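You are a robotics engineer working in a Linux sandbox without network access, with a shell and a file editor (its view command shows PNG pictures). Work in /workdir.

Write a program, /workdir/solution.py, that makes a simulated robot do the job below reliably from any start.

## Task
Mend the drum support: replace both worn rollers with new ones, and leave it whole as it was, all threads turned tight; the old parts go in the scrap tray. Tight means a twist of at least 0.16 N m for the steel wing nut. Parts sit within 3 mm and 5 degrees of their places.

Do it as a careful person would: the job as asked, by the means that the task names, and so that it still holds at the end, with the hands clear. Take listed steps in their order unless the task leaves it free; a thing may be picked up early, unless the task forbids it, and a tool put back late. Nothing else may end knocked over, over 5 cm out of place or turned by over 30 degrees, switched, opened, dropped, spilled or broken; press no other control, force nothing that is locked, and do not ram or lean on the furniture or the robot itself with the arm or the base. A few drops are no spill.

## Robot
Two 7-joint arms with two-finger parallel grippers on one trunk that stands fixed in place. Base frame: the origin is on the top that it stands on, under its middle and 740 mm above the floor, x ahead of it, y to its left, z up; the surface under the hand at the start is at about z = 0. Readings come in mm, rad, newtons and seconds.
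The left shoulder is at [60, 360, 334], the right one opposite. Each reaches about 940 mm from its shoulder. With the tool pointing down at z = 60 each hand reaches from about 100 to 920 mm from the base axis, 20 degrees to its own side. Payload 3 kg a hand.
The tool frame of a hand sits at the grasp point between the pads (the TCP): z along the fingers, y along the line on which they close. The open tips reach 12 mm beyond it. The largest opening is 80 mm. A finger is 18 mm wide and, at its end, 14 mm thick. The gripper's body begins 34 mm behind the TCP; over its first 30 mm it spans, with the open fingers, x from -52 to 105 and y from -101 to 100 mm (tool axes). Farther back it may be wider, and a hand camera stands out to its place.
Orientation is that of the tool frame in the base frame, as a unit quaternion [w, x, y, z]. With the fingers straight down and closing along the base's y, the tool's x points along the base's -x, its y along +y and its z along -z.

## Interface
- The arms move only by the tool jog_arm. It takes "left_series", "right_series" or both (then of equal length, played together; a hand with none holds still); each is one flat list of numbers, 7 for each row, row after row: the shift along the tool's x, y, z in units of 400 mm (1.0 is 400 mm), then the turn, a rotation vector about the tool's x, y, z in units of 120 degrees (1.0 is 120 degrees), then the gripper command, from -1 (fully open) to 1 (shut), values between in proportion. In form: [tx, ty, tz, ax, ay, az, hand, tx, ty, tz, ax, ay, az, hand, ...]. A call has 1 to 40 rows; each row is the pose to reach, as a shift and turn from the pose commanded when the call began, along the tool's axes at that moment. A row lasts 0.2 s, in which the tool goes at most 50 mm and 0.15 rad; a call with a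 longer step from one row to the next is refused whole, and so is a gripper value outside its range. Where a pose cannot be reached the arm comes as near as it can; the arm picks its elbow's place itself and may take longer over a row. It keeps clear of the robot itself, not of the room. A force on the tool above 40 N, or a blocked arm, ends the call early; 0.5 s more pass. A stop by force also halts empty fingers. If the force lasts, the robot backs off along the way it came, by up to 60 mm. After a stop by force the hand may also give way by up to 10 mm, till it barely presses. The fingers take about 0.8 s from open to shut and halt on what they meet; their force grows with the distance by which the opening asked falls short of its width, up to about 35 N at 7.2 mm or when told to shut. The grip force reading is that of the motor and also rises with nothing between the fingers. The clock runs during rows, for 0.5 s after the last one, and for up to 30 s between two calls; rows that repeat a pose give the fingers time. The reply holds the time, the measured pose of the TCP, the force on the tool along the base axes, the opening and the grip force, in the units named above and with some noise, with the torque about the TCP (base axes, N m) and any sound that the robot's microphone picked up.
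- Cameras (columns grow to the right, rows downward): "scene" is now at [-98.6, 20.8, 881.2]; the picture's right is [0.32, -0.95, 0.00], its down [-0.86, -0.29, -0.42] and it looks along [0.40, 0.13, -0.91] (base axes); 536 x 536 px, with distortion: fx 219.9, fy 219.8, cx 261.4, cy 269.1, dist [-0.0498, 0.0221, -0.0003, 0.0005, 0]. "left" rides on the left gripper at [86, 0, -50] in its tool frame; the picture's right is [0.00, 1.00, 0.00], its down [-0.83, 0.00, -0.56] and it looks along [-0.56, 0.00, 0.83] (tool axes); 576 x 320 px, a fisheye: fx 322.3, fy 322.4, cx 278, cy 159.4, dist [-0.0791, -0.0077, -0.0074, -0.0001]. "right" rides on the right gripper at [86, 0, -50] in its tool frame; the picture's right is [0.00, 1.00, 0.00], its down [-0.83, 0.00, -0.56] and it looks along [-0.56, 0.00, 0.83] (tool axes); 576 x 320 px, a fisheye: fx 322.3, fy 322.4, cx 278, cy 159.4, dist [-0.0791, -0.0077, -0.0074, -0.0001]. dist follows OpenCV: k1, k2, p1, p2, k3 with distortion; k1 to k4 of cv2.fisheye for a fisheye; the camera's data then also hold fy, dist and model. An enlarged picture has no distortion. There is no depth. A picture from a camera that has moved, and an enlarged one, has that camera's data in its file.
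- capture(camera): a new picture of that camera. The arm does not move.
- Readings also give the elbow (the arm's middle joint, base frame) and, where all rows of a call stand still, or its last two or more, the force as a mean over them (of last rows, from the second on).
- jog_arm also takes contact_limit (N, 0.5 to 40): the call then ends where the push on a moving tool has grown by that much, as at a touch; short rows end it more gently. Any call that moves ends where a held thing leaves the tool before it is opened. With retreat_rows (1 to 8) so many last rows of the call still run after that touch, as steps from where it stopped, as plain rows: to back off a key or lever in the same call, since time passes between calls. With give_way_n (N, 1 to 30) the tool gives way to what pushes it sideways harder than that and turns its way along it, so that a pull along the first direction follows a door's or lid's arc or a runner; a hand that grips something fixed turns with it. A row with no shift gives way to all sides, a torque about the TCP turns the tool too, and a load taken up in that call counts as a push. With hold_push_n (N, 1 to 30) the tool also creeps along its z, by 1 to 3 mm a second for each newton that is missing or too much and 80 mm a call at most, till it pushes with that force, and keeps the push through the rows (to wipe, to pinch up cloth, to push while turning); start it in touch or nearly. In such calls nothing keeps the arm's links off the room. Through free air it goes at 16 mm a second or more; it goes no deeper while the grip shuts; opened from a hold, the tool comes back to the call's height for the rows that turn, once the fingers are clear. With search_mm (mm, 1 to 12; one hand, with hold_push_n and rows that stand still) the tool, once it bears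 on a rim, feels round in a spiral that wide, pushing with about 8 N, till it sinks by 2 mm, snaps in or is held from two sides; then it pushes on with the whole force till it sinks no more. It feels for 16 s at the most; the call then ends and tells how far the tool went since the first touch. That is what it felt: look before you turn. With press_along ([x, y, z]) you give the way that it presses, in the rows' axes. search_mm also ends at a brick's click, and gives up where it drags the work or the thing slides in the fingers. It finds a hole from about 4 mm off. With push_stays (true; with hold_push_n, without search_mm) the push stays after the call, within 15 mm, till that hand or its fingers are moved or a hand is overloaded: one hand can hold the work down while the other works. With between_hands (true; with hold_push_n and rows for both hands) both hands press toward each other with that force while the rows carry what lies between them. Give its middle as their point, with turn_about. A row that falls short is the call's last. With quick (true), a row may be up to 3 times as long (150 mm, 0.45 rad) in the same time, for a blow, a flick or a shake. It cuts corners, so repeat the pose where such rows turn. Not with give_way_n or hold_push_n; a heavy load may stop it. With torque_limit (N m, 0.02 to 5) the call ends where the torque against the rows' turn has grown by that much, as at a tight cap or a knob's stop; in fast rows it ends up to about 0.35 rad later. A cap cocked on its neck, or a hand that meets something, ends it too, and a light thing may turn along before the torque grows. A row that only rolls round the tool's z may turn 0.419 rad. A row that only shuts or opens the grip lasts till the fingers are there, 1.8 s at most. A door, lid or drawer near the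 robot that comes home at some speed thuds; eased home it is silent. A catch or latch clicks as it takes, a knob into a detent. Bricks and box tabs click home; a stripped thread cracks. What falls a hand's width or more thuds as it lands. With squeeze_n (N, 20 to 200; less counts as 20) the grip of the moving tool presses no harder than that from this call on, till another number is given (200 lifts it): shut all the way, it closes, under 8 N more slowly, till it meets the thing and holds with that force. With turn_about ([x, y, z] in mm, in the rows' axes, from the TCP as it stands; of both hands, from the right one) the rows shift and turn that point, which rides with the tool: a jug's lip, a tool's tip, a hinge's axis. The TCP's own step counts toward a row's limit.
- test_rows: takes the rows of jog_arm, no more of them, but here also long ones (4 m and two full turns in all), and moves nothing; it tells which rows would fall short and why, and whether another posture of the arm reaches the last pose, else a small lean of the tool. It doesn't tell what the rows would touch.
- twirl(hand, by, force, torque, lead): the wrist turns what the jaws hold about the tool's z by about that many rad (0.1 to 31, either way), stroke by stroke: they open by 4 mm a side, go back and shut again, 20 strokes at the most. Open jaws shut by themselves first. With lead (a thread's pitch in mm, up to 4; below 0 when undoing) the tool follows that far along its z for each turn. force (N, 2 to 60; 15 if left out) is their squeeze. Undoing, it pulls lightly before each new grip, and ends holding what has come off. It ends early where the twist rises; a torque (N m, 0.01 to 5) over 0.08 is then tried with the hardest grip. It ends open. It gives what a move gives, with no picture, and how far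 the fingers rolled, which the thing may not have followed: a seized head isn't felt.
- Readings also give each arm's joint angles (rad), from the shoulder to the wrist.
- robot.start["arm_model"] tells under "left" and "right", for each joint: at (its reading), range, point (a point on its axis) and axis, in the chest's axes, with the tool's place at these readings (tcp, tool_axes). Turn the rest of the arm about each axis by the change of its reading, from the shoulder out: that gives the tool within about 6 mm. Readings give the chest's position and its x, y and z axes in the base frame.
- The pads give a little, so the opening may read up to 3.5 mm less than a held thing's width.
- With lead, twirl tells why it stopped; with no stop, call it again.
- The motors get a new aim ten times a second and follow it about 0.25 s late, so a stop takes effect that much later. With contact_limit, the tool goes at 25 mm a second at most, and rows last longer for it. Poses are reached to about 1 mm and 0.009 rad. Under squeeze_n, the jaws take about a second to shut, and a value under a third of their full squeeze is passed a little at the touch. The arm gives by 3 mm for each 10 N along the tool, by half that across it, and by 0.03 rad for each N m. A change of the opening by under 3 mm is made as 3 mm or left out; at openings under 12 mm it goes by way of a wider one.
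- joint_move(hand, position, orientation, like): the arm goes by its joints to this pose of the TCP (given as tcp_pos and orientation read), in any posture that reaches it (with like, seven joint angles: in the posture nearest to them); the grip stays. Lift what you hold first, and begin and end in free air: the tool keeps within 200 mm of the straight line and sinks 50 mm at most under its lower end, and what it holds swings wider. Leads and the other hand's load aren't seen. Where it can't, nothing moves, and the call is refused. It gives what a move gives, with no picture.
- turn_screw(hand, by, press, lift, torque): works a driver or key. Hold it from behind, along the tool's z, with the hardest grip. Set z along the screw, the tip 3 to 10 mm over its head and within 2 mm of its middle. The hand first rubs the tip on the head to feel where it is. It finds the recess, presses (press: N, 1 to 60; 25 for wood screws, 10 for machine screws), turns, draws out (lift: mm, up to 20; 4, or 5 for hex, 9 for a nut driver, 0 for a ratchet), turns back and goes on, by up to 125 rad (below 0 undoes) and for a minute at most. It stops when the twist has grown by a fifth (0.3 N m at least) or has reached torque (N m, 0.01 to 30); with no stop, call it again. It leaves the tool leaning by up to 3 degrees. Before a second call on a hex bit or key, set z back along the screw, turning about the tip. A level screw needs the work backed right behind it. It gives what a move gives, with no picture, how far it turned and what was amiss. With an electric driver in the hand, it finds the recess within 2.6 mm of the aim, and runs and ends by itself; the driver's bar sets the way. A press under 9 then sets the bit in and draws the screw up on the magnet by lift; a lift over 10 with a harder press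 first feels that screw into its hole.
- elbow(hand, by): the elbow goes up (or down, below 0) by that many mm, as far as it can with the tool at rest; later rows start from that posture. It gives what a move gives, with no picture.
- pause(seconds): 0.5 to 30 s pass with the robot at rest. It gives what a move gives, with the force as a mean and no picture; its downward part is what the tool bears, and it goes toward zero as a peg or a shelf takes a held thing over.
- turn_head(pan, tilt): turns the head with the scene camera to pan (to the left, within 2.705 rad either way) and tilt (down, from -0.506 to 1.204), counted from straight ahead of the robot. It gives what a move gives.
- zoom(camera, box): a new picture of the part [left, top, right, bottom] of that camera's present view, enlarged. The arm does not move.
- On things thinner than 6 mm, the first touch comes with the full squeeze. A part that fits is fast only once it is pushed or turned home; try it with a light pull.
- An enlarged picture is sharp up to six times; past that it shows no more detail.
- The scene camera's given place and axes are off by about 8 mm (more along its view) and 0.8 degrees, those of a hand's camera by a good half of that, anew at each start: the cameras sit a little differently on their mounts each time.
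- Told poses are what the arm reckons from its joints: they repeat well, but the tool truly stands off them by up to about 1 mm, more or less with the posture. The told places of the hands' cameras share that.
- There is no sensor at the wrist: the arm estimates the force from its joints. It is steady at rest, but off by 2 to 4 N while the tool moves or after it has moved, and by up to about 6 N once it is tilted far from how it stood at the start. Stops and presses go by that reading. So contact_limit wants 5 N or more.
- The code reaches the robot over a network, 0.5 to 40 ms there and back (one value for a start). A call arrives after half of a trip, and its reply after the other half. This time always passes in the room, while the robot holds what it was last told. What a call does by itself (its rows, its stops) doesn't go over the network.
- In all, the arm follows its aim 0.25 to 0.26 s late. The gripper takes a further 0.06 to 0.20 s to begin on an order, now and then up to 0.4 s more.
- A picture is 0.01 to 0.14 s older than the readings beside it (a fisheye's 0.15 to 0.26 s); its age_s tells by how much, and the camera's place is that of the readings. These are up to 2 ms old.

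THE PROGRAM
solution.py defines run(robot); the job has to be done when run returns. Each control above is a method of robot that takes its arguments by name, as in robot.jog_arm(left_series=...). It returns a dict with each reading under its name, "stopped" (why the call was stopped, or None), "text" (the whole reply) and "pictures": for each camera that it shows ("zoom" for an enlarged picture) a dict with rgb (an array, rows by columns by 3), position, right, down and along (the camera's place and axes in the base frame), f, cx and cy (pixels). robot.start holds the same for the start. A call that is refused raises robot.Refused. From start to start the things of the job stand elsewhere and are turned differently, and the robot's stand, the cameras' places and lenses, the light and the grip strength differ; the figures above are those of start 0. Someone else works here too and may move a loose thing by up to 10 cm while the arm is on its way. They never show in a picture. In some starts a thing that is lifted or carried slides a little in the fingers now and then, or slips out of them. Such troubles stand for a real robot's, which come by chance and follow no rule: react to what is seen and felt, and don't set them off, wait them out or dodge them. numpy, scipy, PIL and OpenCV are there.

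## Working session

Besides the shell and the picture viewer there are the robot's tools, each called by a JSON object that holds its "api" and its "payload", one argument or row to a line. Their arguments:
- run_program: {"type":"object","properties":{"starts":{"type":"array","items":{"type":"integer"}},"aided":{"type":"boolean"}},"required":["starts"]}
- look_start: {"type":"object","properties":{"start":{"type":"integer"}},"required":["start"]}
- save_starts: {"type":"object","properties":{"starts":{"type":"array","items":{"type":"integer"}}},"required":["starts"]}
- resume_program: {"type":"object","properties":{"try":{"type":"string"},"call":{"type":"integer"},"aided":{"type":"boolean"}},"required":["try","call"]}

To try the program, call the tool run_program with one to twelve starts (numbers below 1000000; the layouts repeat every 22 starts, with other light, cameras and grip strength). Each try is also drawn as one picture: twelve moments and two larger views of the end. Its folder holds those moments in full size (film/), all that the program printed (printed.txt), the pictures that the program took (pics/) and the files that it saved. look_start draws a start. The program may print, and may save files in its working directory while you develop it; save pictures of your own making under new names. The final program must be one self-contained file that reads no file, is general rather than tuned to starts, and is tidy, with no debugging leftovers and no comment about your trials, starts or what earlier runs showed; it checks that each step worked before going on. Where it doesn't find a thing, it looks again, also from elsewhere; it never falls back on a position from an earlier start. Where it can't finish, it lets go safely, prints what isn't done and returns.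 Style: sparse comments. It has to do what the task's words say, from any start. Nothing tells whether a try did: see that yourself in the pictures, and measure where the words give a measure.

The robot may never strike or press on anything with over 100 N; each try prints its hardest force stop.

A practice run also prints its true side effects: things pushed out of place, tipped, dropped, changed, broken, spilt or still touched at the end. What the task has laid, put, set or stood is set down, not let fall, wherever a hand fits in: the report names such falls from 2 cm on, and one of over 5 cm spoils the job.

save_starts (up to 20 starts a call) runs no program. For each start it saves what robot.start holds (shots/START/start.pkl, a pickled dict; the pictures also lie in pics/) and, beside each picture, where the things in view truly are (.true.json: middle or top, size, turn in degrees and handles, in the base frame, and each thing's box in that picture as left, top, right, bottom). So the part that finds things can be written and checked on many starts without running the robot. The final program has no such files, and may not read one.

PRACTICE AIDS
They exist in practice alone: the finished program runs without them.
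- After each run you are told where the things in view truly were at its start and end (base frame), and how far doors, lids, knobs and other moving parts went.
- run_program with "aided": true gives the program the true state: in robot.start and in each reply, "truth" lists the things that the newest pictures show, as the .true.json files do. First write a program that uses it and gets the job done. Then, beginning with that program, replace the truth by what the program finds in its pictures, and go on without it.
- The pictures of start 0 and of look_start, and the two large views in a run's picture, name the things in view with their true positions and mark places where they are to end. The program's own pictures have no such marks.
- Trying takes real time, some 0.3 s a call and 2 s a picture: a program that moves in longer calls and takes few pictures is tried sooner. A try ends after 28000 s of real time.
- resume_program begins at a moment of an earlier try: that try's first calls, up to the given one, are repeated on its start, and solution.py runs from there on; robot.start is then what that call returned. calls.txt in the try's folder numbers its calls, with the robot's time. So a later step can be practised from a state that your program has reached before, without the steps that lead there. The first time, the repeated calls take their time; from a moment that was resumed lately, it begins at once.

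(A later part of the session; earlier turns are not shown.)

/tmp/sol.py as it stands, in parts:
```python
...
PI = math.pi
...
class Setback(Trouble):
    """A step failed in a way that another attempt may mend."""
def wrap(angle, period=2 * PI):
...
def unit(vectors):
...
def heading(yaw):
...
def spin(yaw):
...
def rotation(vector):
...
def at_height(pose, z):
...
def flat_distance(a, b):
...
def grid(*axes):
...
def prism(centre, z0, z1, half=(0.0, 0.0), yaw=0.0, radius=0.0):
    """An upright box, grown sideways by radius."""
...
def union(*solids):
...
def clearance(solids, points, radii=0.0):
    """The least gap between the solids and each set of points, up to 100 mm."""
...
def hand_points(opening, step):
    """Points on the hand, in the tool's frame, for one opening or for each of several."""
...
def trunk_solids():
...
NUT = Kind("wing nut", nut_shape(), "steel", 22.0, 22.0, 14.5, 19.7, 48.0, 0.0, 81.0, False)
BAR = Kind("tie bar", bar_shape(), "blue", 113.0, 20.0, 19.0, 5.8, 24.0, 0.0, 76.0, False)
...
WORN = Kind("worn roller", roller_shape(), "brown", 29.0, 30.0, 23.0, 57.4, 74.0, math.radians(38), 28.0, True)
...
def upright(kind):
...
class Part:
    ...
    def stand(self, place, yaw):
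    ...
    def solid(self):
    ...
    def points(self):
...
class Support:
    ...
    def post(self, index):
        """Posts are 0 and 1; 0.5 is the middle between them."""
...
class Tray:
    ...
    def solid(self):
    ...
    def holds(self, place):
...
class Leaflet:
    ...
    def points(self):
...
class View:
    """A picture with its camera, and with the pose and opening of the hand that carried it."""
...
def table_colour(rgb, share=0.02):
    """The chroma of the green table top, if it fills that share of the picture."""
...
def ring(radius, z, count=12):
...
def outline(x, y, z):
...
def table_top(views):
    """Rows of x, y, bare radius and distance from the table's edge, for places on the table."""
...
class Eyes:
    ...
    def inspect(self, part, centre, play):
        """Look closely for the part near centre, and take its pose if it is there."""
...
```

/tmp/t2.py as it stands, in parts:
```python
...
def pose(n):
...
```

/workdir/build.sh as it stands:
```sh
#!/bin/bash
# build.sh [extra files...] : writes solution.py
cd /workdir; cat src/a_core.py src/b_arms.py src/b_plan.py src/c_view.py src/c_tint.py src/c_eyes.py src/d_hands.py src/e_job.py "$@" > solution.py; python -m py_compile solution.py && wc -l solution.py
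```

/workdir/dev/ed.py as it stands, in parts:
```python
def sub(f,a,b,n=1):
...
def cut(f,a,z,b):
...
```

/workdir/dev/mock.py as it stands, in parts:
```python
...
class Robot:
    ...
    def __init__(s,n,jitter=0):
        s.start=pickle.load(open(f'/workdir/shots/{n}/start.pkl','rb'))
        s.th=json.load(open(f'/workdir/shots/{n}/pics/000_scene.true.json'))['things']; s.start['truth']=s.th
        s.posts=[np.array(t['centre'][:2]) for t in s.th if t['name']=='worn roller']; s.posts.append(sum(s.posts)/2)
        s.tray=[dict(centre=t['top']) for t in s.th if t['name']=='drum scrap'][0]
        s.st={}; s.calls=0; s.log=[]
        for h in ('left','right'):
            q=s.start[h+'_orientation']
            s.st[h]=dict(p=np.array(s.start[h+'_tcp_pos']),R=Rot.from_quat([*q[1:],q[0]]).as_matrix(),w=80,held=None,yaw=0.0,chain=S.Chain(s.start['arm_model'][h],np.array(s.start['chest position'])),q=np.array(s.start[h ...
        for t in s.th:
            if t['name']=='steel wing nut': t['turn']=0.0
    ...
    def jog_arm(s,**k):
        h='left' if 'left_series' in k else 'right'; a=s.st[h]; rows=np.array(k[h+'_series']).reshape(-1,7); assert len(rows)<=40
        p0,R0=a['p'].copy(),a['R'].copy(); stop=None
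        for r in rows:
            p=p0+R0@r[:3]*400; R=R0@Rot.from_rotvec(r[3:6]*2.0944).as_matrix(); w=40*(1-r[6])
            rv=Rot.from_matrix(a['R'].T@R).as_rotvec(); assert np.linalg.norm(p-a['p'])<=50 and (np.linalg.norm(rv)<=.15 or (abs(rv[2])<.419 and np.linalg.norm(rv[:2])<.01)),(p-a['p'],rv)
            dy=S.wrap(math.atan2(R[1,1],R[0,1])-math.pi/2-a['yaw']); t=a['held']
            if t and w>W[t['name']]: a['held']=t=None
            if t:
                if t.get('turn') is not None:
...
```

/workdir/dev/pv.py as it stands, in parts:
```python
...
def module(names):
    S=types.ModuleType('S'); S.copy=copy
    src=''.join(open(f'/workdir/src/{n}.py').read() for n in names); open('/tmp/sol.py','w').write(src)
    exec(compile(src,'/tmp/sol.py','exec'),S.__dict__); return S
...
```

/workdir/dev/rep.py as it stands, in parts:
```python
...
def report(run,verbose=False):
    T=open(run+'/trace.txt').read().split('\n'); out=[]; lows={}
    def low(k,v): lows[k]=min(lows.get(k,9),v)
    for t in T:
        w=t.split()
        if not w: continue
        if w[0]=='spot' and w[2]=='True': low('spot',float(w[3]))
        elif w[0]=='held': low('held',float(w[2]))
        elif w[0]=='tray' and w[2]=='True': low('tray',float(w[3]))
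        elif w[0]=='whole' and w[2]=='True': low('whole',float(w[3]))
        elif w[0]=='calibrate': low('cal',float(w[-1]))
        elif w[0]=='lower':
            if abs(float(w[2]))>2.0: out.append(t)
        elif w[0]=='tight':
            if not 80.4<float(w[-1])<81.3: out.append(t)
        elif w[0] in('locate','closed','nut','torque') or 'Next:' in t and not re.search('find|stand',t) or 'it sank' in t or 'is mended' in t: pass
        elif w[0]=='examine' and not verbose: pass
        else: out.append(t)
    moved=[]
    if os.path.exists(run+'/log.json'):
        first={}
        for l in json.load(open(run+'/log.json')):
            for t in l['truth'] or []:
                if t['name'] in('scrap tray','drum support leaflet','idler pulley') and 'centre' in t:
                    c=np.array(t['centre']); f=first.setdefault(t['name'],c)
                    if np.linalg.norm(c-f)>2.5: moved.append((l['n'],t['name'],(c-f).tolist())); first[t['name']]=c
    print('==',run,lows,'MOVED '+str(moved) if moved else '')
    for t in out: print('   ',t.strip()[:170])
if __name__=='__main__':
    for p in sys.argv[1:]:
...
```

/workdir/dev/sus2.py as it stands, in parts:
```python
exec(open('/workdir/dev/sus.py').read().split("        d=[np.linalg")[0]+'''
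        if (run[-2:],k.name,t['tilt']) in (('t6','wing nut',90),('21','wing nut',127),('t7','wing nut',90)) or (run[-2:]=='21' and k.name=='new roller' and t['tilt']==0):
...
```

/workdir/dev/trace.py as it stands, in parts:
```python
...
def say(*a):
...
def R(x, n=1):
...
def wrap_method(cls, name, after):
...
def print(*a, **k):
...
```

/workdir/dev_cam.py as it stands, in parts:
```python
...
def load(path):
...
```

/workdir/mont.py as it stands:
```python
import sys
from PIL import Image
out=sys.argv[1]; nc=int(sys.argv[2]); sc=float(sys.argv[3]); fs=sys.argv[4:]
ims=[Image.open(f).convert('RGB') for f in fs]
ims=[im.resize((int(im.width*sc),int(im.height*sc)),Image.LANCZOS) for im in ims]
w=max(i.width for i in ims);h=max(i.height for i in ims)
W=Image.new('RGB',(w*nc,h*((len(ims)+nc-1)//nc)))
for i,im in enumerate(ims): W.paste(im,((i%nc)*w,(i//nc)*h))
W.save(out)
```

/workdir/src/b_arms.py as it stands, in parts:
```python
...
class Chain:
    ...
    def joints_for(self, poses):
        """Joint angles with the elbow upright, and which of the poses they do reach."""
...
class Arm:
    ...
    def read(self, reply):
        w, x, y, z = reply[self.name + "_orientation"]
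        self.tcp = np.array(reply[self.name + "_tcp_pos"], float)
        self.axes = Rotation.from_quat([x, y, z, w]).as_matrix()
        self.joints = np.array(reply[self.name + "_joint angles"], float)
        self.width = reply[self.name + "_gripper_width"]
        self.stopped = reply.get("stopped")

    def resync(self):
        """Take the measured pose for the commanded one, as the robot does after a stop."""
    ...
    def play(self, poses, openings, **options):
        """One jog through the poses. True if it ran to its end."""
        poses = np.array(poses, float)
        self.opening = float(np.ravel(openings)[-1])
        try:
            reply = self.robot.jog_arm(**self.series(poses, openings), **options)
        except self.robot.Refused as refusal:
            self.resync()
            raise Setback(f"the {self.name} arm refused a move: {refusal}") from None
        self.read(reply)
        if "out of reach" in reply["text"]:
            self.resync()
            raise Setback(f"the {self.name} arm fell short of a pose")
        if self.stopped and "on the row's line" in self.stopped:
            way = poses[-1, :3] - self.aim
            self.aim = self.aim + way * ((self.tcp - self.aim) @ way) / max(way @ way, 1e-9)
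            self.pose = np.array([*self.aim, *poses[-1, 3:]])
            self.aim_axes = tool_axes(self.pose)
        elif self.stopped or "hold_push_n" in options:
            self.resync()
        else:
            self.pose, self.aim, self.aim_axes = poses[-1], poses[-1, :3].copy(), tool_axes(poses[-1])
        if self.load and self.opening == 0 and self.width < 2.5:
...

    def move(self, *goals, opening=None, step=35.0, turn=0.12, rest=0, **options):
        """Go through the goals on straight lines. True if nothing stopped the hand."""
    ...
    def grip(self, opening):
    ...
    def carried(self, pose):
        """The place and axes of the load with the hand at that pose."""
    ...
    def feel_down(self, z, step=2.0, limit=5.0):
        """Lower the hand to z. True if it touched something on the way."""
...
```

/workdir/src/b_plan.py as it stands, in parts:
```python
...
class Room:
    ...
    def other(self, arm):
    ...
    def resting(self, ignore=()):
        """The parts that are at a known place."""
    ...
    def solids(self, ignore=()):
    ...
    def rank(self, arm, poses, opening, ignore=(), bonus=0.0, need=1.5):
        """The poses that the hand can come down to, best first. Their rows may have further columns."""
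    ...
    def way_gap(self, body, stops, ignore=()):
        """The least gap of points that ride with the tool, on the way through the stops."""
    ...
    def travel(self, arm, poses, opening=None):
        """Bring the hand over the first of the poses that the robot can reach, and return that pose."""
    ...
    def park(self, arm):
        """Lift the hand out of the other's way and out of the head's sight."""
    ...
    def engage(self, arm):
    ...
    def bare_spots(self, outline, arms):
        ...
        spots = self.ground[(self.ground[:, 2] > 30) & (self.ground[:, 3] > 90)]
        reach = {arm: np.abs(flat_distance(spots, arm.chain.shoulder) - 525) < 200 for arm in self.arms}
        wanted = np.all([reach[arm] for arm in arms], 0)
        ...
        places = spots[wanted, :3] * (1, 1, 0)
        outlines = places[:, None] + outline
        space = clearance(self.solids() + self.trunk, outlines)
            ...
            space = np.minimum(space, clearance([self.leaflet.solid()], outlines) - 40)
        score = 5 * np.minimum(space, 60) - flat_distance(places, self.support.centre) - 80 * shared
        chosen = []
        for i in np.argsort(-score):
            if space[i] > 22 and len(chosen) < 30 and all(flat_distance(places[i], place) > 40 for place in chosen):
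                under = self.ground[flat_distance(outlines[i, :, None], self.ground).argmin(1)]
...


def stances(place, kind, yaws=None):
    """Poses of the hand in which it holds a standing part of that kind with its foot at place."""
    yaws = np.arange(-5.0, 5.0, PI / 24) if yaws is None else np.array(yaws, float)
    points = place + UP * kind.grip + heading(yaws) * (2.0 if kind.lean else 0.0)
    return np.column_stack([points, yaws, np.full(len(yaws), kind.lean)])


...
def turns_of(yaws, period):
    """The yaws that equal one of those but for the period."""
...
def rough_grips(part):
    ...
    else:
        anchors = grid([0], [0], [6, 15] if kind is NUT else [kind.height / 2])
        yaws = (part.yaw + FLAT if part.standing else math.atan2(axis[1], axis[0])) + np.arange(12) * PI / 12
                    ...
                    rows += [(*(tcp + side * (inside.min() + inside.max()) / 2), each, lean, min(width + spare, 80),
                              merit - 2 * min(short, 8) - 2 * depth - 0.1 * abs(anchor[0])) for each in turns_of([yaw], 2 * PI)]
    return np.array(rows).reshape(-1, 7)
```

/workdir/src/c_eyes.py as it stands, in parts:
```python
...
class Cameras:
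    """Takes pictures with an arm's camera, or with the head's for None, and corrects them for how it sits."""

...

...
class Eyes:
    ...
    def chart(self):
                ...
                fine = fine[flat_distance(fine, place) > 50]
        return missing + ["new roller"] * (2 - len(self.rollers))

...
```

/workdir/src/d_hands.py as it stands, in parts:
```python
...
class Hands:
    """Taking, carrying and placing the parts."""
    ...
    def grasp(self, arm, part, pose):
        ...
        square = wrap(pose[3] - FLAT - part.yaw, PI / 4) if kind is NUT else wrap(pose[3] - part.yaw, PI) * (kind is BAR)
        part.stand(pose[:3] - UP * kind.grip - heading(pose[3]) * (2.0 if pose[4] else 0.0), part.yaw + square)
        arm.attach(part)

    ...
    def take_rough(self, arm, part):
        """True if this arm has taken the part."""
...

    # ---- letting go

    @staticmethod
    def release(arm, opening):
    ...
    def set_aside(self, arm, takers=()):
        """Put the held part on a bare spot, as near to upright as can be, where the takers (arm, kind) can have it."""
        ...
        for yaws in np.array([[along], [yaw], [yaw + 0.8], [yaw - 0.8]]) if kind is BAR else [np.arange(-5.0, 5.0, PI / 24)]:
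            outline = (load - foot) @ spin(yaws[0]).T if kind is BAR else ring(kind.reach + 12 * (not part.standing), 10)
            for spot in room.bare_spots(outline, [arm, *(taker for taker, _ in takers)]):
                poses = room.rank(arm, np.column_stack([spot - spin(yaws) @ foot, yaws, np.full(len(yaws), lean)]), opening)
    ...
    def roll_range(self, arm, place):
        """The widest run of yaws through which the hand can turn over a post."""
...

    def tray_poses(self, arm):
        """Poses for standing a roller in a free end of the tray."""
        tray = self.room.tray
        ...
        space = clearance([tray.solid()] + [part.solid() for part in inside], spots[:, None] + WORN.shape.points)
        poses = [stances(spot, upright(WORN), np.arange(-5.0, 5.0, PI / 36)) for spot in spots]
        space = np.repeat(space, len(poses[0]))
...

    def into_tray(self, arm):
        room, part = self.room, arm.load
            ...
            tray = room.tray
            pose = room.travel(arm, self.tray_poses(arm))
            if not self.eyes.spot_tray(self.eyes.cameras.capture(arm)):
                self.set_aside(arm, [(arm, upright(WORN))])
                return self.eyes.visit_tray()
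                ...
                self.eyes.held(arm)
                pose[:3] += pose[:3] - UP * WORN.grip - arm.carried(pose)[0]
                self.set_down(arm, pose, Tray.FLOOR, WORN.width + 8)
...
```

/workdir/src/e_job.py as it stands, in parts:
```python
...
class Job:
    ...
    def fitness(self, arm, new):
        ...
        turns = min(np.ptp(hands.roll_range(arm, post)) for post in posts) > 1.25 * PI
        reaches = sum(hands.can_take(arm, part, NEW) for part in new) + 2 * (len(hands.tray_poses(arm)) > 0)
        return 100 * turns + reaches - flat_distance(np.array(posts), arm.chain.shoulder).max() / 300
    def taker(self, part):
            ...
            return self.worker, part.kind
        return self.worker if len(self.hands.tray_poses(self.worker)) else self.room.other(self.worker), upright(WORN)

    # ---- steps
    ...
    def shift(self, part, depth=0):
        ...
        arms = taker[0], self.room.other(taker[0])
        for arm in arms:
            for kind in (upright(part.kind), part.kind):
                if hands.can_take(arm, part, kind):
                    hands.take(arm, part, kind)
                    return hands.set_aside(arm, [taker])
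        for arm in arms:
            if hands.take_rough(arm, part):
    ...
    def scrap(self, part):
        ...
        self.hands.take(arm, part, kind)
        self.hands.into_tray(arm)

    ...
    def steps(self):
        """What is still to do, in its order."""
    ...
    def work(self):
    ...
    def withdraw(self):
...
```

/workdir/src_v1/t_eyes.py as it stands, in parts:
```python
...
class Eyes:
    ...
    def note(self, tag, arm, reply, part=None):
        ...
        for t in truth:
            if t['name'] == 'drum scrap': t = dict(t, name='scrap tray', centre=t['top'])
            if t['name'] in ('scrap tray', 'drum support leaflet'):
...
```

```bash
cd /workdir && PYTHONPATH=dev python - <<'E'
from ed import *
sub('P','''[6, 15] if kind is NUT else [kind.height / 2])''','''[6, 15] if kind is NUT else [kind.height / 2, kind.height - 2.5][:1 + part.standing])''')
sub('P',''' - 2 * depth - 0.1 * abs(anchor[0]))''',''' - 2 * depth - 0.1 * abs(anchor[0]) - 0.5 * anchor[2])''')
E
cat > dev/mock2.py <<'E'
"""Planner-only runs: python dev/mock2.py first count [drop chance] ; seeds <22 are the real layouts."""
import sys,os,json,pickle,time,math,io,contextlib,traceback,collections
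os.environ['OMP_NUM_THREADS']=os.environ['OPENBLAS_NUM_THREADS']='1'
sys.path.insert(0,'/workdir/dev')
import numpy as np, types
from scipy.spatial.transform import Rotation as Rot
S=types.ModuleType('S')
src=''.join(open(f'/workdir/src/{n}.py').read() for n in ['a_core','b_arms','b_plan','c_view','c_tint','c_eyes','d_hands','e_job'])
open('/tmp/solm.py','w').write(src); exec(compile(src,'/tmp/solm.py','exec'),S.__dict__)
UP=S.UP
def real(n):
    T=json.load(open(f'/workdir/shots/{n}/pics/000_scene.true.json'))['things']
    g=lambda name:[(np.array((t.get('centre') or t.get('top'))[:2]+[0.]),math.radians(t['yaw'])) for t in T if t['name']==name]
    return dict(support=g('tie bar')[0],tray=g('drum scrap')[0],leaflet=g('drum support leaflet')[0],new=[x[0] for x in g('new roller')])
_G={}
def hull(n):
    if n not in _G:
        st=pickle.load(open(f'/workdir/shots/{n}/start.pkl','rb')); v=S.View(st['pictures']['scene']); v.table=S.table_colour(v.rgb); _G[n]=S.table_top([v])
    return _G[n].copy()
def world(seed):
    rng=np.random.default_rng(seed); base=seed if seed<22 else int(rng.choice([0,1,4,6,12,14,21,17])); L=real(base); ground=hull(base)
    def make(L):
        c,y=L['leaflet']
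        return S.Support(*L['support']),S.Tray(*L['tray']),S.Leaflet(c-96.5*S.heading(y+np.pi/2),y)
    if seed>=22:
        c0,y0=L['support']
        for _ in range(5000):
            c,y=c0+np.r_[rng.normal(size=2)*15,0],y0+rng.normal()*0.05
            def moved(p,o): return c+S.spin(y-o['support'][1])@(p-o['support'][0])+np.r_[rng.normal(size=2)*25,0]
            o=[real(rng.integers(22)) for _ in range(4)]
            L=dict(support=(c,y),tray=(moved(o[0]['tray'][0],o[0]),y+rng.normal()*0.4),leaflet=(moved(o[1]['leaflet'][0],o[1]),y+rng.normal()*0.18),new=[moved(o[2]['new'][0],o[2]),moved(o[3]['new'][1],o[3])])
            if base in(12,21) or rng.random()<.15:
                L['tray']=(c-rng.uniform(230,330)*S.heading(y+rng.normal()*.3),y+rng.normal()*.4); L['new']=[c+rng.uniform(130,380)*S.heading(rng.uniform(-3.2,3.2)) for _ in 'ab']
            su,tr,le=make(L); tp=tr.centre+S.Tray.SHAPE.points@S.spin(tr.yaw).T; rp=[p+S.ring(29,15) for p in L['new']]; sp=su.centre+(S.outline(130,55,10)+(0,17,0))@S.spin(su.yaw).T
            cl=S.clearance; trunk=S.trunk_solids()
            edge=lambda P:min(ground[S.flat_distance(ground,p).argmin(),3]-S.flat_distance(ground,p).min() for p in P[::3])
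            if cl([le.solid()],sp)>30 and cl(su.solids()+[le.solid()]+trunk,tp)>30 and all(cl(su.solids()+[le.solid(),S.prism(tr.centre,0,40,(88,58),tr.yaw)]+trunk,r)>30 for r in rp) and np.linalg.norm(L['new'][0]-L['new'][1])>100 and edge(tp)>20 and all(edge(r)>30 for r in rp) and max(np.linalg.norm(p) for p in L['new']+[tr.centre])<800: break
    su,tr,le=make(L)
    things=su.solids()+[S.prism(tr.centre,0,40,(88,58),tr.yaw),le.solid()]+[S.prism(p,0,30,radius=29) for p in L['new']]+S.trunk_solids()
    ground[:,2]=np.clip(S.clearance(things,(ground[:,:3]*(1,1,0)+3*UP)[:,None])-8,0,ground[:,3])
    return base,su,tr,le,L['new'],ground,rng
class Robot:
    class Refused(Exception): pass
    def __init__(s,n):
        s.start=pickle.load(open(f'/workdir/shots/{n}/start.pkl','rb')); s.st={}; s.calls=0
        for h in ('left','right'):
            a=S.Arm(s,h); s.st[h]=dict(p=a.tcp,R=a.axes,w=80,hold=0,yaw=a.pose[3],chain=a.chain,q=a.joints)
    def reply(s,text=''):
        s.calls+=1; r=dict(stopped=None,text=text)
        for h,a in s.st.items():
            q=Rot.from_matrix(a['R']).as_quat(); r.update({h+'_tcp_pos':a['p'].copy(),h+'_orientation':[q[3],*q[:3]],h+'_gripper_width':a['w'],h+'_joint angles':a['q']})
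        return r
    def elbow(s,**k): return s.reply()
    test_rows=elbow
    def jog_arm(s,**k):
        h='left' if 'left_series' in k else 'right'; a=s.st[h]; rows=np.array(k[h+'_series']).reshape(-1,7); assert len(rows)<=40
        p0,R0=a['p'].copy(),a['R'].copy()
        for r in rows:
            p=p0+R0@r[:3]*400; R=R0@Rot.from_rotvec(r[3:6]*2*np.pi/3).as_matrix(); w=40*(1-r[6])
            rv=Rot.from_matrix(a['R'].T@R).as_rotvec(); assert np.linalg.norm(p-a['p'])<=50 and (np.linalg.norm(rv)<=.15 or (abs(rv[2])<.419 and np.linalg.norm(rv[:2])<.02)),(p-a['p'],rv)
            a['yaw']+=S.wrap(math.atan2(R[1,1],R[0,1])-math.pi/2-a['yaw']); a['p'],a['R']=p,R; a['w']=max(w,a['hold'])
        q,ok=a['chain'].joints_for(np.array([[*a['p'],a['yaw'],math.asin(a['R'][2,0])]])); a['q']=q[0]
        return s.reply('' if ok[0] else 'out of reach')
W=types.SimpleNamespace()
class Cams:
    def __init__(s,*a): s.first={None:None}; s.errors={}
    def capture(s,arm): return types.SimpleNamespace(arm=arm)
    def zoom(s,arm,*a): return types.SimpleNamespace(arm=arm)
S.Cameras=Cams; E=S.Eyes; H=S.Hands
def chart(s):
    r=s.room; r.ground,r.support,r.tray,r.leaflet=W.ground,W.su,W.tr,W.le; s.rollers=W.new; return []
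E.chart=chart; E.align=lambda s,su:None
E.overview=lambda s:[s.room.park(a) for a in s.room.arms]
S.locate=lambda *a:(1,W.su.centre,W.su.yaw)
S.calibrate=lambda sights,su:(W.su,np.zeros(6),1)
types.SimpleNamespace
class V:
    def __init__(s,arm): s.arm=arm
    def corrected(s,e): return s
Cams.capture=lambda s,arm:V(arm); Cams.zoom=lambda s,arm,*a:V(arm)
S.match=lambda *a,**k:[(1,S.spin(W.su.yaw),None)]
E.spot_tray=E.is_bare=E.spot=lambda *a:True
E.held=lambda *a:None
S.fit_edges=lambda *a,**k:(0,1); S.tinted=lambda *a:1
def settle(part):
    """The nearest stable way of lying on the table."""
    k=part.kind; a=part.axes; tilt=math.degrees(math.acos(np.clip(a[2,2],-1,1)))
    if k is S.BAR: goal=0 if tilt<88 else 126
    elif k is S.NUT: goal=0 if tilt<50 else 90 if 80<tilt<100 else 127
    else: goal=0 if min(tilt,180-tilt)<45 else 90
    if k is S.BAR: axes=S.spin(part.yaw)@S.rotation([math.radians(goal)*np.sign(a[2,1] or 1),0,0])
    else: axes=S.spin(math.atan2(a[1,2],a[0,2])+np.pi/2 if goal else part.yaw)@S.rotation([math.radians(goal),0,0])
    c=part.centre; part.axes=axes; part.place=c-axes@k.shape.middle; part.place[2]-=part.points()[:,2].min()
def examine(s,views,part,centre,*a):
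    p=S.copy.copy(W.true.pop(part,part))
    if p.post is None and p.points()[:,2].min()<10: settle(p)
    return 2,p.axes,p.place
E.examine=examine
E.guesses=lambda s,views,part:[W.true.get(part,part).centre]
def close_on(s,arm,part,pose,width,play):
    W.robot.st[arm.name]['hold']=width if play==2.5 else arm.opening-10; part.done=False
    arm.move(S.at_height(arm.pose,pose[2])); arm.grip(0)
H.close_on=close_on
def lower(arm,z): arm.move(S.at_height(arm.pose,z)); return 0
H.lower=staticmethod(lower)
_turn=H.turn_nut
H.turn_nut=lambda s,arm,yaw,**k:_turn(s,arm,yaw,**k) and arm.load.place[2]>S.NUT.seat
_play=S.Arm.play
def play(s,poses,openings,**k):
    poses=np.array(poses,float); part=s.load; rng=W.rng
    if part and W.drops<W.most and not k and (poses[-1,2]>s.pose[2]+15 or np.linalg.norm(poses[-1,:2]-s.pose[:2])>60) and rng.random()<W.chance:
        W.drops+=1; n=rng.integers(len(poses))+1; _play(s,poses[:n],0); room=W.job.room; kind=part.kind
        for i in range(2000):
            p=S.Part(kind,s.tcp*(1,1,0)+np.r_[rng.normal(size=2)*rng.choice([15,50,110]),0],rng.uniform(-3.2,3.2) if kind is not S.BAR else s.pose[3]+rng.normal()*.4)
            p.axes=p.axes@S.rotation([math.radians(rng.choice([0,0,126] if kind is S.BAR else [0,90,127] if kind is S.NUT else [0,0,90])),0,0]); settle(p)
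            g=W.ground[S.flat_distance(W.ground,p.centre).argmin()]
            if S.clearance(room.solids([part])+room.trunk,p.points())>0 and g[3]>30 and not room.tray.holds(p.centre): break
        W.true[part]=p; W.last=(kind.name,np.round(p.centre).tolist(),round(math.degrees(math.acos(p.axes[2,2]))))
        print('DROP',*W.last); W.robot.st[s.name]['hold']=0
        return _play(s,poses[n-1:n],0)
    return _play(s,poses,openings,**k)
S.Arm.play=play
def one(seed,chance=0,most=1,verbose=False):
    base,W.su,W.tr,W.le,W.new,W.ground,W.rng=world(seed); W.robot=Robot(base); W.drops=0; W.chance=chance; W.most=most; W.true={}; W.last=None
    o=io.StringIO(); t=time.process_time(); res='OK'
    with contextlib.redirect_stdout(sys.stdout if verbose else o):
        W.job=job=S.Job(W.robot)
        try: job.work(); job.withdraw()
        except S.Trouble as e: res='FAIL '+str(e)
        except Exception: res='CRASH '+traceback.format_exc()[-600:]
    L=[l for l in o.getvalue().split('\n') if l.startswith(('Setback','While')) and 'slipped' not in l]
    return f"{seed} base {base} {res} calls {W.robot.calls} {time.process_time()-t:.0f}s {job.worker and job.worker.name} {W.last or ''} {dict(collections.Counter(L)) or ''}"
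if __name__=='__main__':
    a,n=int(sys.argv[1]),int(sys.argv[2]); ch=float(sys.argv[3]) if len(sys.argv)>3 else 0
    if n==1: print(one(a,ch,verbose=True)); print(W.su.centre,W.su.yaw,W.tr.centre,W.tr.yaw,W.le.foot,W.le.yaw,W.new)
    else:
        import multiprocessing as mp, functools
        with mp.Pool(2) as P:
            for r in P.imap(functools.partial(one,chance=ch),range(a,a+n)): print(r,flush=True)
E
time python dev/mock2.py 14 1
```

```text
Next: take off the wing nut
Next: take off the wing nut
Next: take off the tie bar
Next: take off the sleeve
Next: take off the sleeve
Next: take off the worn roller
Next: take off the worn roller
Next: put the worn roller in the scrap tray
Next: put the worn roller in the scrap tray
Next: fit the new roller
Next: fit the new roller
Next: fit the sleeve
Next: fit the sleeve
Next: fit the tie bar
Next: fit the wing nut
Next: fit the wing nut
Next: check the work
14 base 14 OK calls 448 13s right  
[315. 270.   0.] -1.5707963267948966 [437. 561.   0.] -1.413716694115407 [513.21929637 206.76039164   0.        ] -1.6929693744344996 [array([173., 204.,   0.]), array([ 405., -191.,    0.])]
real	0m14.053s
user	0m12.556s
sys	0m0.885s
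```

```bash
cd /workdir && time timeout 570 python dev/mock2.py 0 70
```

```text
0 base 0 OK calls 436 15s left  
1 base 1 OK calls 437 10s left  
2 base 2 OK calls 435 17s left  
3 base 3 OK calls 437 13s left  
4 base 4 OK calls 436 16s left  
5 base 5 OK calls 439 13s left  
6 base 6 OK calls 438 11s left  
7 base 7 OK calls 435 12s left  
8 base 8 OK calls 436 16s left  
9 base 9 OK calls 436 15s left  
10 base 10 OK calls 435 11s left  
11 base 11 OK calls 436 13s left  
12 base 12 OK calls 452 8s right  
13 base 13 OK calls 434 11s left  
14 base 14 OK calls 448 13s right  
15 base 15 OK calls 434 11s left  
16 base 16 OK calls 436 16s left  
17 base 17 OK calls 436 10s left  
18 base 18 OK calls 436 16s left  
19 base 19 OK calls 436 13s left  
20 base 20 OK calls 436 15s left  
21 base 21 OK calls 441 11s right  
22 base 21 OK calls 443 12s right  
23 base 0 OK calls 440 13s left  
24 base 6 OK calls 437 12s left  
25 base 12 OK calls 441 11s right  
26 base 21 OK calls 442 10s right  
27 base 0 OK calls 440 11s right  
28 base 14 FAIL too much has gone wrong calls 569 20s right  {'Setback: the left arm finds no way to its next place': 14}
29 base 17 OK calls 435 10s left  
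30 base 0 OK calls 432 11s left  
31 base 12 OK calls 439 9s right  
32 base 17 OK calls 432 12s left  
33 base 17 OK calls 438 10s right  
34 base 0 OK calls 435 11s left  
35 base 0 OK calls 437 9s left  
36 base 6 OK calls 440 7s right  
37 base 1 OK calls 436 8s left  
38 base 1 FAIL there is no room on the table for the worn roller calls 192 4s right  
39 base 17 OK calls 432 9s left  
40 base 12 OK calls 441 9s right  
41 base 14 OK calls 450 13s right  
42 base 0 FAIL there is no room on the table for the worn roller calls 192 4s right  
43 base 12 OK calls 441 9s right  
44 base 14 OK calls 446 10s right  
45 base 17 OK calls 432 14s left  
46 base 12 OK calls 453 10s right  
47 base 0 OK calls 436 14s left  
48 base 1 OK calls 431 14s left  
49 base 0 OK calls 431 13s left  
50 base 21 OK calls 441 10s right  
51 base 6 OK calls 437 11s left  
52 base 17 OK calls 430 13s left  
53 base 21 OK calls 441 9s right  
54 base 4 OK calls 438 13s left  
55 base 17 OK calls 439 6s right  
56 base 4 OK calls 438 14s left  
57 base 0 OK calls 436 17s left  
58 base 12 OK calls 441 13s right  
59 base 21 FAIL there is no room on the table for the worn roller calls 203 5s left  
60 base 1 FAIL there is no room on the table for the worn roller calls 192 10s right  
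61 base 6 OK calls 441 8s right  
62 base 6 OK calls 436 10s left  
63 base 6 OK calls 438 9s left  
64 base 12 OK calls 441 13s right  
65 base 1 FAIL too much has gone wrong calls 599 35s left  {'Setback: the right arm finds no way to its next place': 14}
66 base 17 OK calls 431 13s left  
67 base 21 OK calls 440 11s right  
68 base 6 OK calls 441 10s left  
69 base 0 FAIL there is no room on the table for the worn roller calls 179 4s right  
real	6m58.207s
user	13m6.551s
sys	0m34.150s
```

```bash
cd /workdir && cat > dev/m3.py <<'E'
import sys; sys.path.insert(0,'/workdir/dev')
from mock2 import *
import cv2
def plot(path):
    room=W.job.room; im=np.full((900,1500,3),255,np.uint8)
    px=lambda p:(int(750-p[1]),int(820-p[0]))
    for g in W.ground: cv2.circle(im,px(g),3,(170,220,170) if g[2]>30 and g[3]>90 else (220,220,220),-1)
    P=S.grid(np.arange(-80,820,4.),np.arange(-750,750,4.),[5.])
    for sol,c in [(S.union(*room.trunk),(120,120,120)),(S.union(*room.support.solids()),(200,120,0)),(room.tray.solid(),(0,0,220)),(room.leaflet.solid(),(0,180,220))]:
        for p in P[sol(P)<0]: cv2.circle(im,px(p),2,c,-1)
    for part in room.resting():
        for p in part.points(): cv2.circle(im,px(p),1,(0,0,0),-1)
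    for a in room.arms: cv2.circle(im,px(a.pose),8,(255,0,255),2)
    cv2.imwrite(path,im)
if __name__=='__main__':
    for a in sys.argv[1:]:
        a,*ch=a.split(':'); print(one(int(a),float(ch[0]) if ch else 0)); job=W.job; plot(f'/tmp/m{a}.png')
        print('  ',[(arm.name,len(job.hands.tray_poses(arm)),[round(float(np.ptp(job.hands.roll_range(arm,job.room.support.post(i)))),1) for i in (0,1)],round(float(S.flat_distance(W.tr.centre,arm.chain.shoulder))),np.round(arm.pose,1).tolist()) for arm in job.room.arms],[s.text for s in job.steps()][:1])
E
python dev/m3.py 28 38 42 59 > /tmp/a.txt & python dev/m3.py 60 65 69; wait; cat /tmp/a.txt; python mont.py /tmp/m.png 3 0.42 /tmp/m{28,38,42,59,60,65,69}.png
```

```text
60 base 1 FAIL there is no room on the table for the worn roller calls 192 12s right  
   [('left', 44, [5.5, 0.0], 568, [424.0, 544.0, 500.0, 0.5, 0.0]), ('right', 0, [5.5, 5.5], 926, [268.4, 133.7, 135.0, 2.6, 0.7])] ['stand the worn roller on the table']
65 base 1 FAIL too much has gone wrong calls 599 44s left  {'Setback: the right arm finds no way to its next place': 14}
   [('left', 0, [5.4, 5.5], 310, [424.0, 544.0, 500.0, 0.5, 0.0]), ('right', 0, [5.4, 5.4], 848, [232.0, 272.0, 135.0, 2.1, 0.0])] ['put the worn roller in the scrap tray']
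69 base 0 FAIL there is no room on the table for the worn roller calls 179 5s right  
   [('left', 44, [5.5, 0.0], 610, [424.0, 544.0, 500.0, 0.5, 0.0]), ('right', 0, [5.5, 5.4], 964, [413.3, 268.6, 135.0, 2.6, 0.7])] ['stand the worn roller on the table']
28 base 14 FAIL too much has gone wrong calls 569 26s right  {'Setback: the left arm finds no way to its next place': 14}
   [('left', 0, [0.0, 0.0], 286, [424.0, 464.0, 135.0, 0.5, 0.0]), ('right', 0, [5.5, 5.4], 930, [456.0, -272.0, 500.0, 0.2, 0.0])] ['put the worn roller in the scrap tray']
38 base 1 FAIL there is no room on the table for the worn roller calls 192 5s right  
   [('left', 44, [5.4, 0.0], 425, [424.0, 544.0, 500.0, 0.5, 0.0]), ('right', 0, [5.5, 5.5], 930, [275.1, 133.9, 135.0, -0.2, 0.7])] ['stand the worn roller on the table']
42 base 0 FAIL there is no room on the table for the worn roller calls 192 5s right  
   [('left', 44, [5.4, 0.0], 522, [424.0, 544.0, 500.0, 0.5, 0.0]), ('right', 0, [5.5, 5.5], 900, [266.7, 129.1, 135.0, -0.3, 0.7])] ['stand the worn roller on the table']
59 base 21 FAIL there is no room on the table for the worn roller calls 203 5s left  
   [('left', 33, [5.4, 5.4], 425, [455.9, -311.1, 135.0, 1.0, 0.7]), ('right', 18, [0.0, 5.5], 340, [424.0, -544.0, 500.0, -0.5, 0.0])] ['stand the worn roller on the table']
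```

View /tmp/m.png

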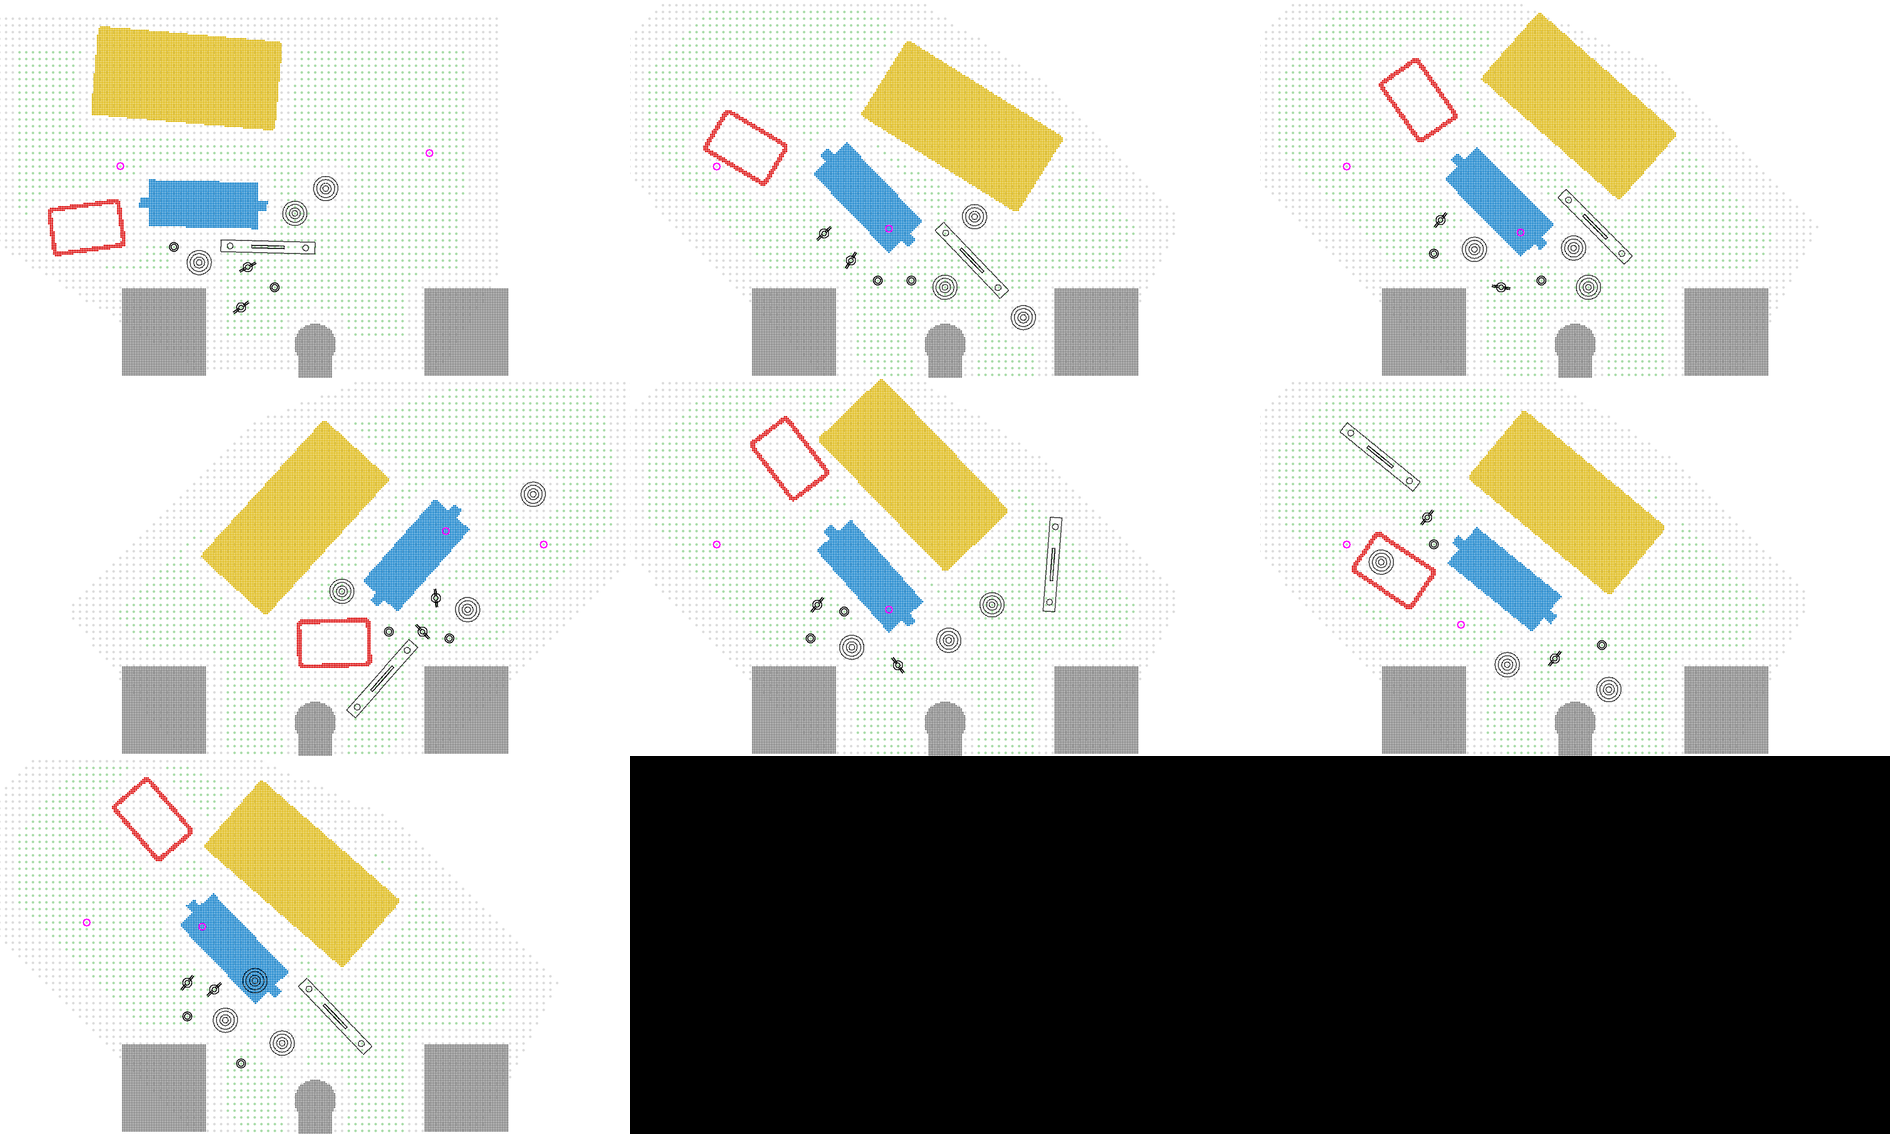

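```bash
cd /workdir && PYTHONPATH=dev python - <<'E'
from ed import *
cut('P','        reach = {arm: np.abs(flat_distance(spots','        outlines = places','''        strain = {arm: np.abs(flat_distance(spots, arm.chain.shoulder) - 525) - 200 for arm in self.arms}
        worst = np.max([strain[arm] for arm in arms], 0)
        shared = np.max(list(strain.values()), 0)[worst < 80] < 0
        places, worst = spots[worst < 80, :3] * (1, 1, 0), worst[worst < 80]
''')
sub('P','''- 80 * shared
''','''- 80 * shared - 6 * np.maximum(worst, 0)
''')
sub('P','if space[i] > 22 and len(chosen) < 30 and all(flat_distance(places[i], place) > 40 for place in chosen):','if space[i] > 18 and len(chosen) < 50 and all(flat_distance(places[i], place) > 30 for place in chosen):')
sub('H','''    def tray_poses(self, arm):
        """Poses for standing a roller in a free end of the tray."""''','''    def tray_poses(self, arm, kind):
        """Poses for standing a roller, held in that way, in a free end of the tray."""''')
sub('H','stances(spot, upright(WORN), np.arange','stances(spot, kind, np.arange')
sub('H','def into_tray(self, arm):','def into_tray(self, arm, kind):')
sub('H','room.travel(arm, self.tray_poses(arm))','room.travel(arm, self.tray_poses(arm, kind))')
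sub('H','self.set_aside(arm, [(arm, upright(WORN))])','self.set_aside(arm, [(arm, kind)])')
sub('H','pose[:3] += pose[:3] - UP * WORN.grip - arm.carried(pose)[0]','pose[:3] += footing(pose, kind) - arm.carried(pose)[0]')
sub('H','part.stand(pose[:3] - UP * kind.grip - heading(pose[3]) * (2.0 if pose[4] else 0.0), part.yaw + square)','part.stand(footing(pose, kind), part.yaw + square)')
sub('P','''    points = place + UP * kind.grip + heading(yaws) * (2.0 if kind.lean else 0.0)
    return np.column_stack([points, yaws, np.full(len(yaws), kind.lean)])
''','''    points = place + UP * kind.grip + heading(yaws) * 3 * kind.lean
    return np.column_stack([points, yaws, np.full(len(yaws), kind.lean)])


def footing(pose, kind):
    """The place that a stance belongs to."""
    return pose[:3] - UP * kind.grip - heading(pose[3]) * 3 * pose[4]
''')
sub('J','2 * (len(hands.tray_poses(arm)) > 0)','2 * (len(hands.tray_poses(arm, upright(WORN))) > 0)')
sub('J','''        return self.worker if len(self.hands.tray_poses(self.worker)) else self.room.other(self.worker), upright(WORN)
''','''        ways = [(arm, WORN._replace(lean=lean)) for lean in (0.0, 0.42) for arm in (self.worker, self.room.other(self.worker))]
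        return next((way for way in ways if len(self.hands.tray_poses(*way))), ways[0])
''')
sub('J','self.hands.into_tray(arm)','self.hands.into_tray(arm, kind)')
sub('dev/mock2.py','base=seed if seed<22 else','seed=seed%22 if seed>=1100 else seed; base=seed if seed<22 else')
sub('dev/m3.py','job.hands.tray_poses(arm)','job.hands.tray_poses(arm,S.upright(S.WORN))')
E
python dev/m3.py 28 38 42 59 > /tmp/a.txt & python dev/m3.py 60 65 69; wait; cat /tmp/a.txt
```

```text
60 base 1 OK calls 442 12s right  
   [('left', 0, [5.5, 0.0], 568, [424.0, 544.0, 500.0, 0.5, 0.0]), ('right', 0, [5.5, 5.5], 926, [408.0, -208.0, 500.0, 0.4, 0.0])] []
65 base 1 OK calls 433 17s left  
   [('left', 0, [5.4, 5.5], 310, [424.0, 544.0, 500.0, 0.5, 0.0]), ('right', 0, [5.4, 5.4], 848, [408.0, -208.0, 500.0, 0.4, 0.0])] []
69 base 0 OK calls 442 12s right  
   [('left', 0, [5.5, 0.0], 610, [424.0, 544.0, 500.0, 0.5, 0.0]), ('right', 0, [5.5, 5.4], 964, [408.0, -208.0, 500.0, 0.4, 0.0])] []
28 base 14 OK calls 451 13s right  
   [('left', 0, [0.0, 0.0], 286, [360.0, 624.0, 500.0, 0.7, 0.0]), ('right', 0, [5.5, 5.4], 930, [456.0, -272.0, 500.0, 0.2, 0.0])] []
38 base 1 OK calls 439 12s right  
   [('left', 0, [5.4, 0.0], 425, [424.0, 544.0, 500.0, 0.5, 0.0]), ('right', 0, [5.5, 5.5], 930, [408.0, -208.0, 500.0, 0.4, 0.0])] []
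42 base 0 OK calls 438 11s right  
   [('left', 0, [5.4, 0.0], 522, [424.0, 544.0, 500.0, 0.5, 0.0]), ('right', 0, [5.5, 5.5], 900, [408.0, -208.0, 500.0, 0.4, 0.0])] []
59 base 21 OK calls 450 11s left  
   [('left', 0, [5.4, 5.4], 425, [408.0, 208.0, 500.0, -0.4, 0.0]), ('right', 0, [0.0, 5.5], 340, [424.0, -544.0, 500.0, -0.5, 0.0])] []
```

```bash
cd /workdir && PYTHONPATH=dev python - <<'E'
from ed import *
sub('H','''    # ---- letting go
''','''    def tip_back(self, arm, bar):
        """Tip the bar from its side onto its foot, by a push of one finger on its upper edge. True if this arm has tried it."""
        room, opening = self.room, 44.0
        way = -unit(bar.axes[:, 2] * (1, 1, 0))
        edge = bar.place + bar.axes @ (0, 14 * np.sign(bar.axes[2, 1]), 5)
        path = np.array([at_height(edge + way * (opening / 2 + push), z) for push, z in ((-8, edge[2] + 4), (14, 36), (38, 36))])
        if clearance(room.solids([bar]), bar.points() + 30 * way) < 2:
            return False
        for pose in room.rank(arm, np.array([(*path[0], yaw, 0) for yaw in turns_of([bar.yaw], PI)]), opening, [bar]):
            stops = [np.array([*point, *pose[3:]]) for point in path]
            if room.way_gap(hand_points(opening, 9), stops, [bar]) > 2:
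                room.engage(arm)
                room.travel(arm, [pose], opening)
                arm.move(at_height(pose, pose[2] + 25), step=15)
                bar.place, bar.lost = bar.place + 20 * way, True
                if not arm.feel_down(pose[2], step=4, limit=8):
                    arm.move(*stops[1:], step=3, contact_limit=12)
                self.release(arm, opening)
                return True
        return False

    # ---- letting go
''')
sub('H','''            outline = (load - foot) @ spin(yaws[0]).T if kind is BAR else ring(kind.reach + 12 * (not part.standing), 10)
''','''            outline = ring(kind.reach + 12 * (not part.standing), 10)
            if kind is BAR:
                outline = ((load - foot) * (1, 1 if part.crest @ part.axes[:, 2] > 0.7 else 4, 1)) @ spin(yaws[0]).T
''')
sub('J','''        for arm in arms:
            if hands.take_rough(arm, part):
                hands.set_aside(arm, [taker])
                part.lost = True
                return self.eyes.inspect(part, part.centre, 16)
''','''        on_side = part.kind is BAR and part.axes[2, 2] < 0.3 and part.points()[:, 2].max() < 33
        if on_side and any(hands.tip_back(arm, part) for arm in arms):
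            return self.eyes.inspect(part, part.centre, 16)
        for arm in arms:
            if hands.take_rough(arm, part):
                hands.set_aside(arm, [taker])
                part.lost = True
                return self.eyes.inspect(part, part.centre, 16)
''')
sub('dev/mock2.py','''_turn=H.turn_nut''','''_tip=H.tip_back
def tip(s,arm,bar):
    r=_tip(s,arm,bar)
    if r: bar.stand(bar.centre*(1,1,0),bar.yaw)
    return r
H.tip_back=tip
_turn=H.turn_nut''')
E
cat > dev/flip.py <<'E'

# ================================================================ practice: let go of the bar sideways on purpose
_set_down, _flips = Hands.set_down, []
def _flipping(self, arm, pose, floor, opening):
    part = arm.load
    if part.kind is BAR and part.standing and len(_flips) < 2:
        _flips.append(1); sign = 1 if len(_flips) == 1 else -1
        angles = sign * np.linspace(0, 0.6, 6)[1:]
        # rest the bar on one edge with the hand tilted, then brush it over with the fingers
        arm.move(at_height(pose, 135))
        angles = sign * np.linspace(0, 1.5, 12)[1:]
        rows = [[0, 0, 0, a / 2.0944, 0, 0, 1] for a in angles] + [[0, 0, 0, angles[-1] / 2.0944, 0, 0, -0.5]] * 6 + [[0, 0, 0, a / 2.0944, 0, 0, -0.5] for a in angles[::-1][1:]] + [[0, 0, 0, 0, 0, 0, -0.5]]
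        arm.move(at_height(pose, 150))
        series = {arm.name + '_series': np.ravel(rows).tolist()}
        if 'fall short' not in arm.robot.test_rows(**series)['text']:
            arm.read(arm.robot.jog_arm(**series)); arm.resync(); arm.opening = 60
            say('  FLIP', SPY.n); arm.load = None; part.place, part.lost = arm.tcp * (1, 1, 0), True
            raise Setback('flip')
        return _flipping(self, arm, pose, floor, opening)
    return _set_down(self, arm, pose, floor, opening)
Hands.set_down = _flipping
wrap_method(Hands, 'tip_back', lambda r, *a: say('  tip_back', SPY.n, r))
_steps = Job.steps
def _until_sleeves(self):
    for step in _steps(self):
        if step.text == 'take off the sleeve': return
        yield step
Job.steps = _until_sleeves
E
./build.sh dev/trace.py dev/flip.py
```

```text
2221 solution.py
```

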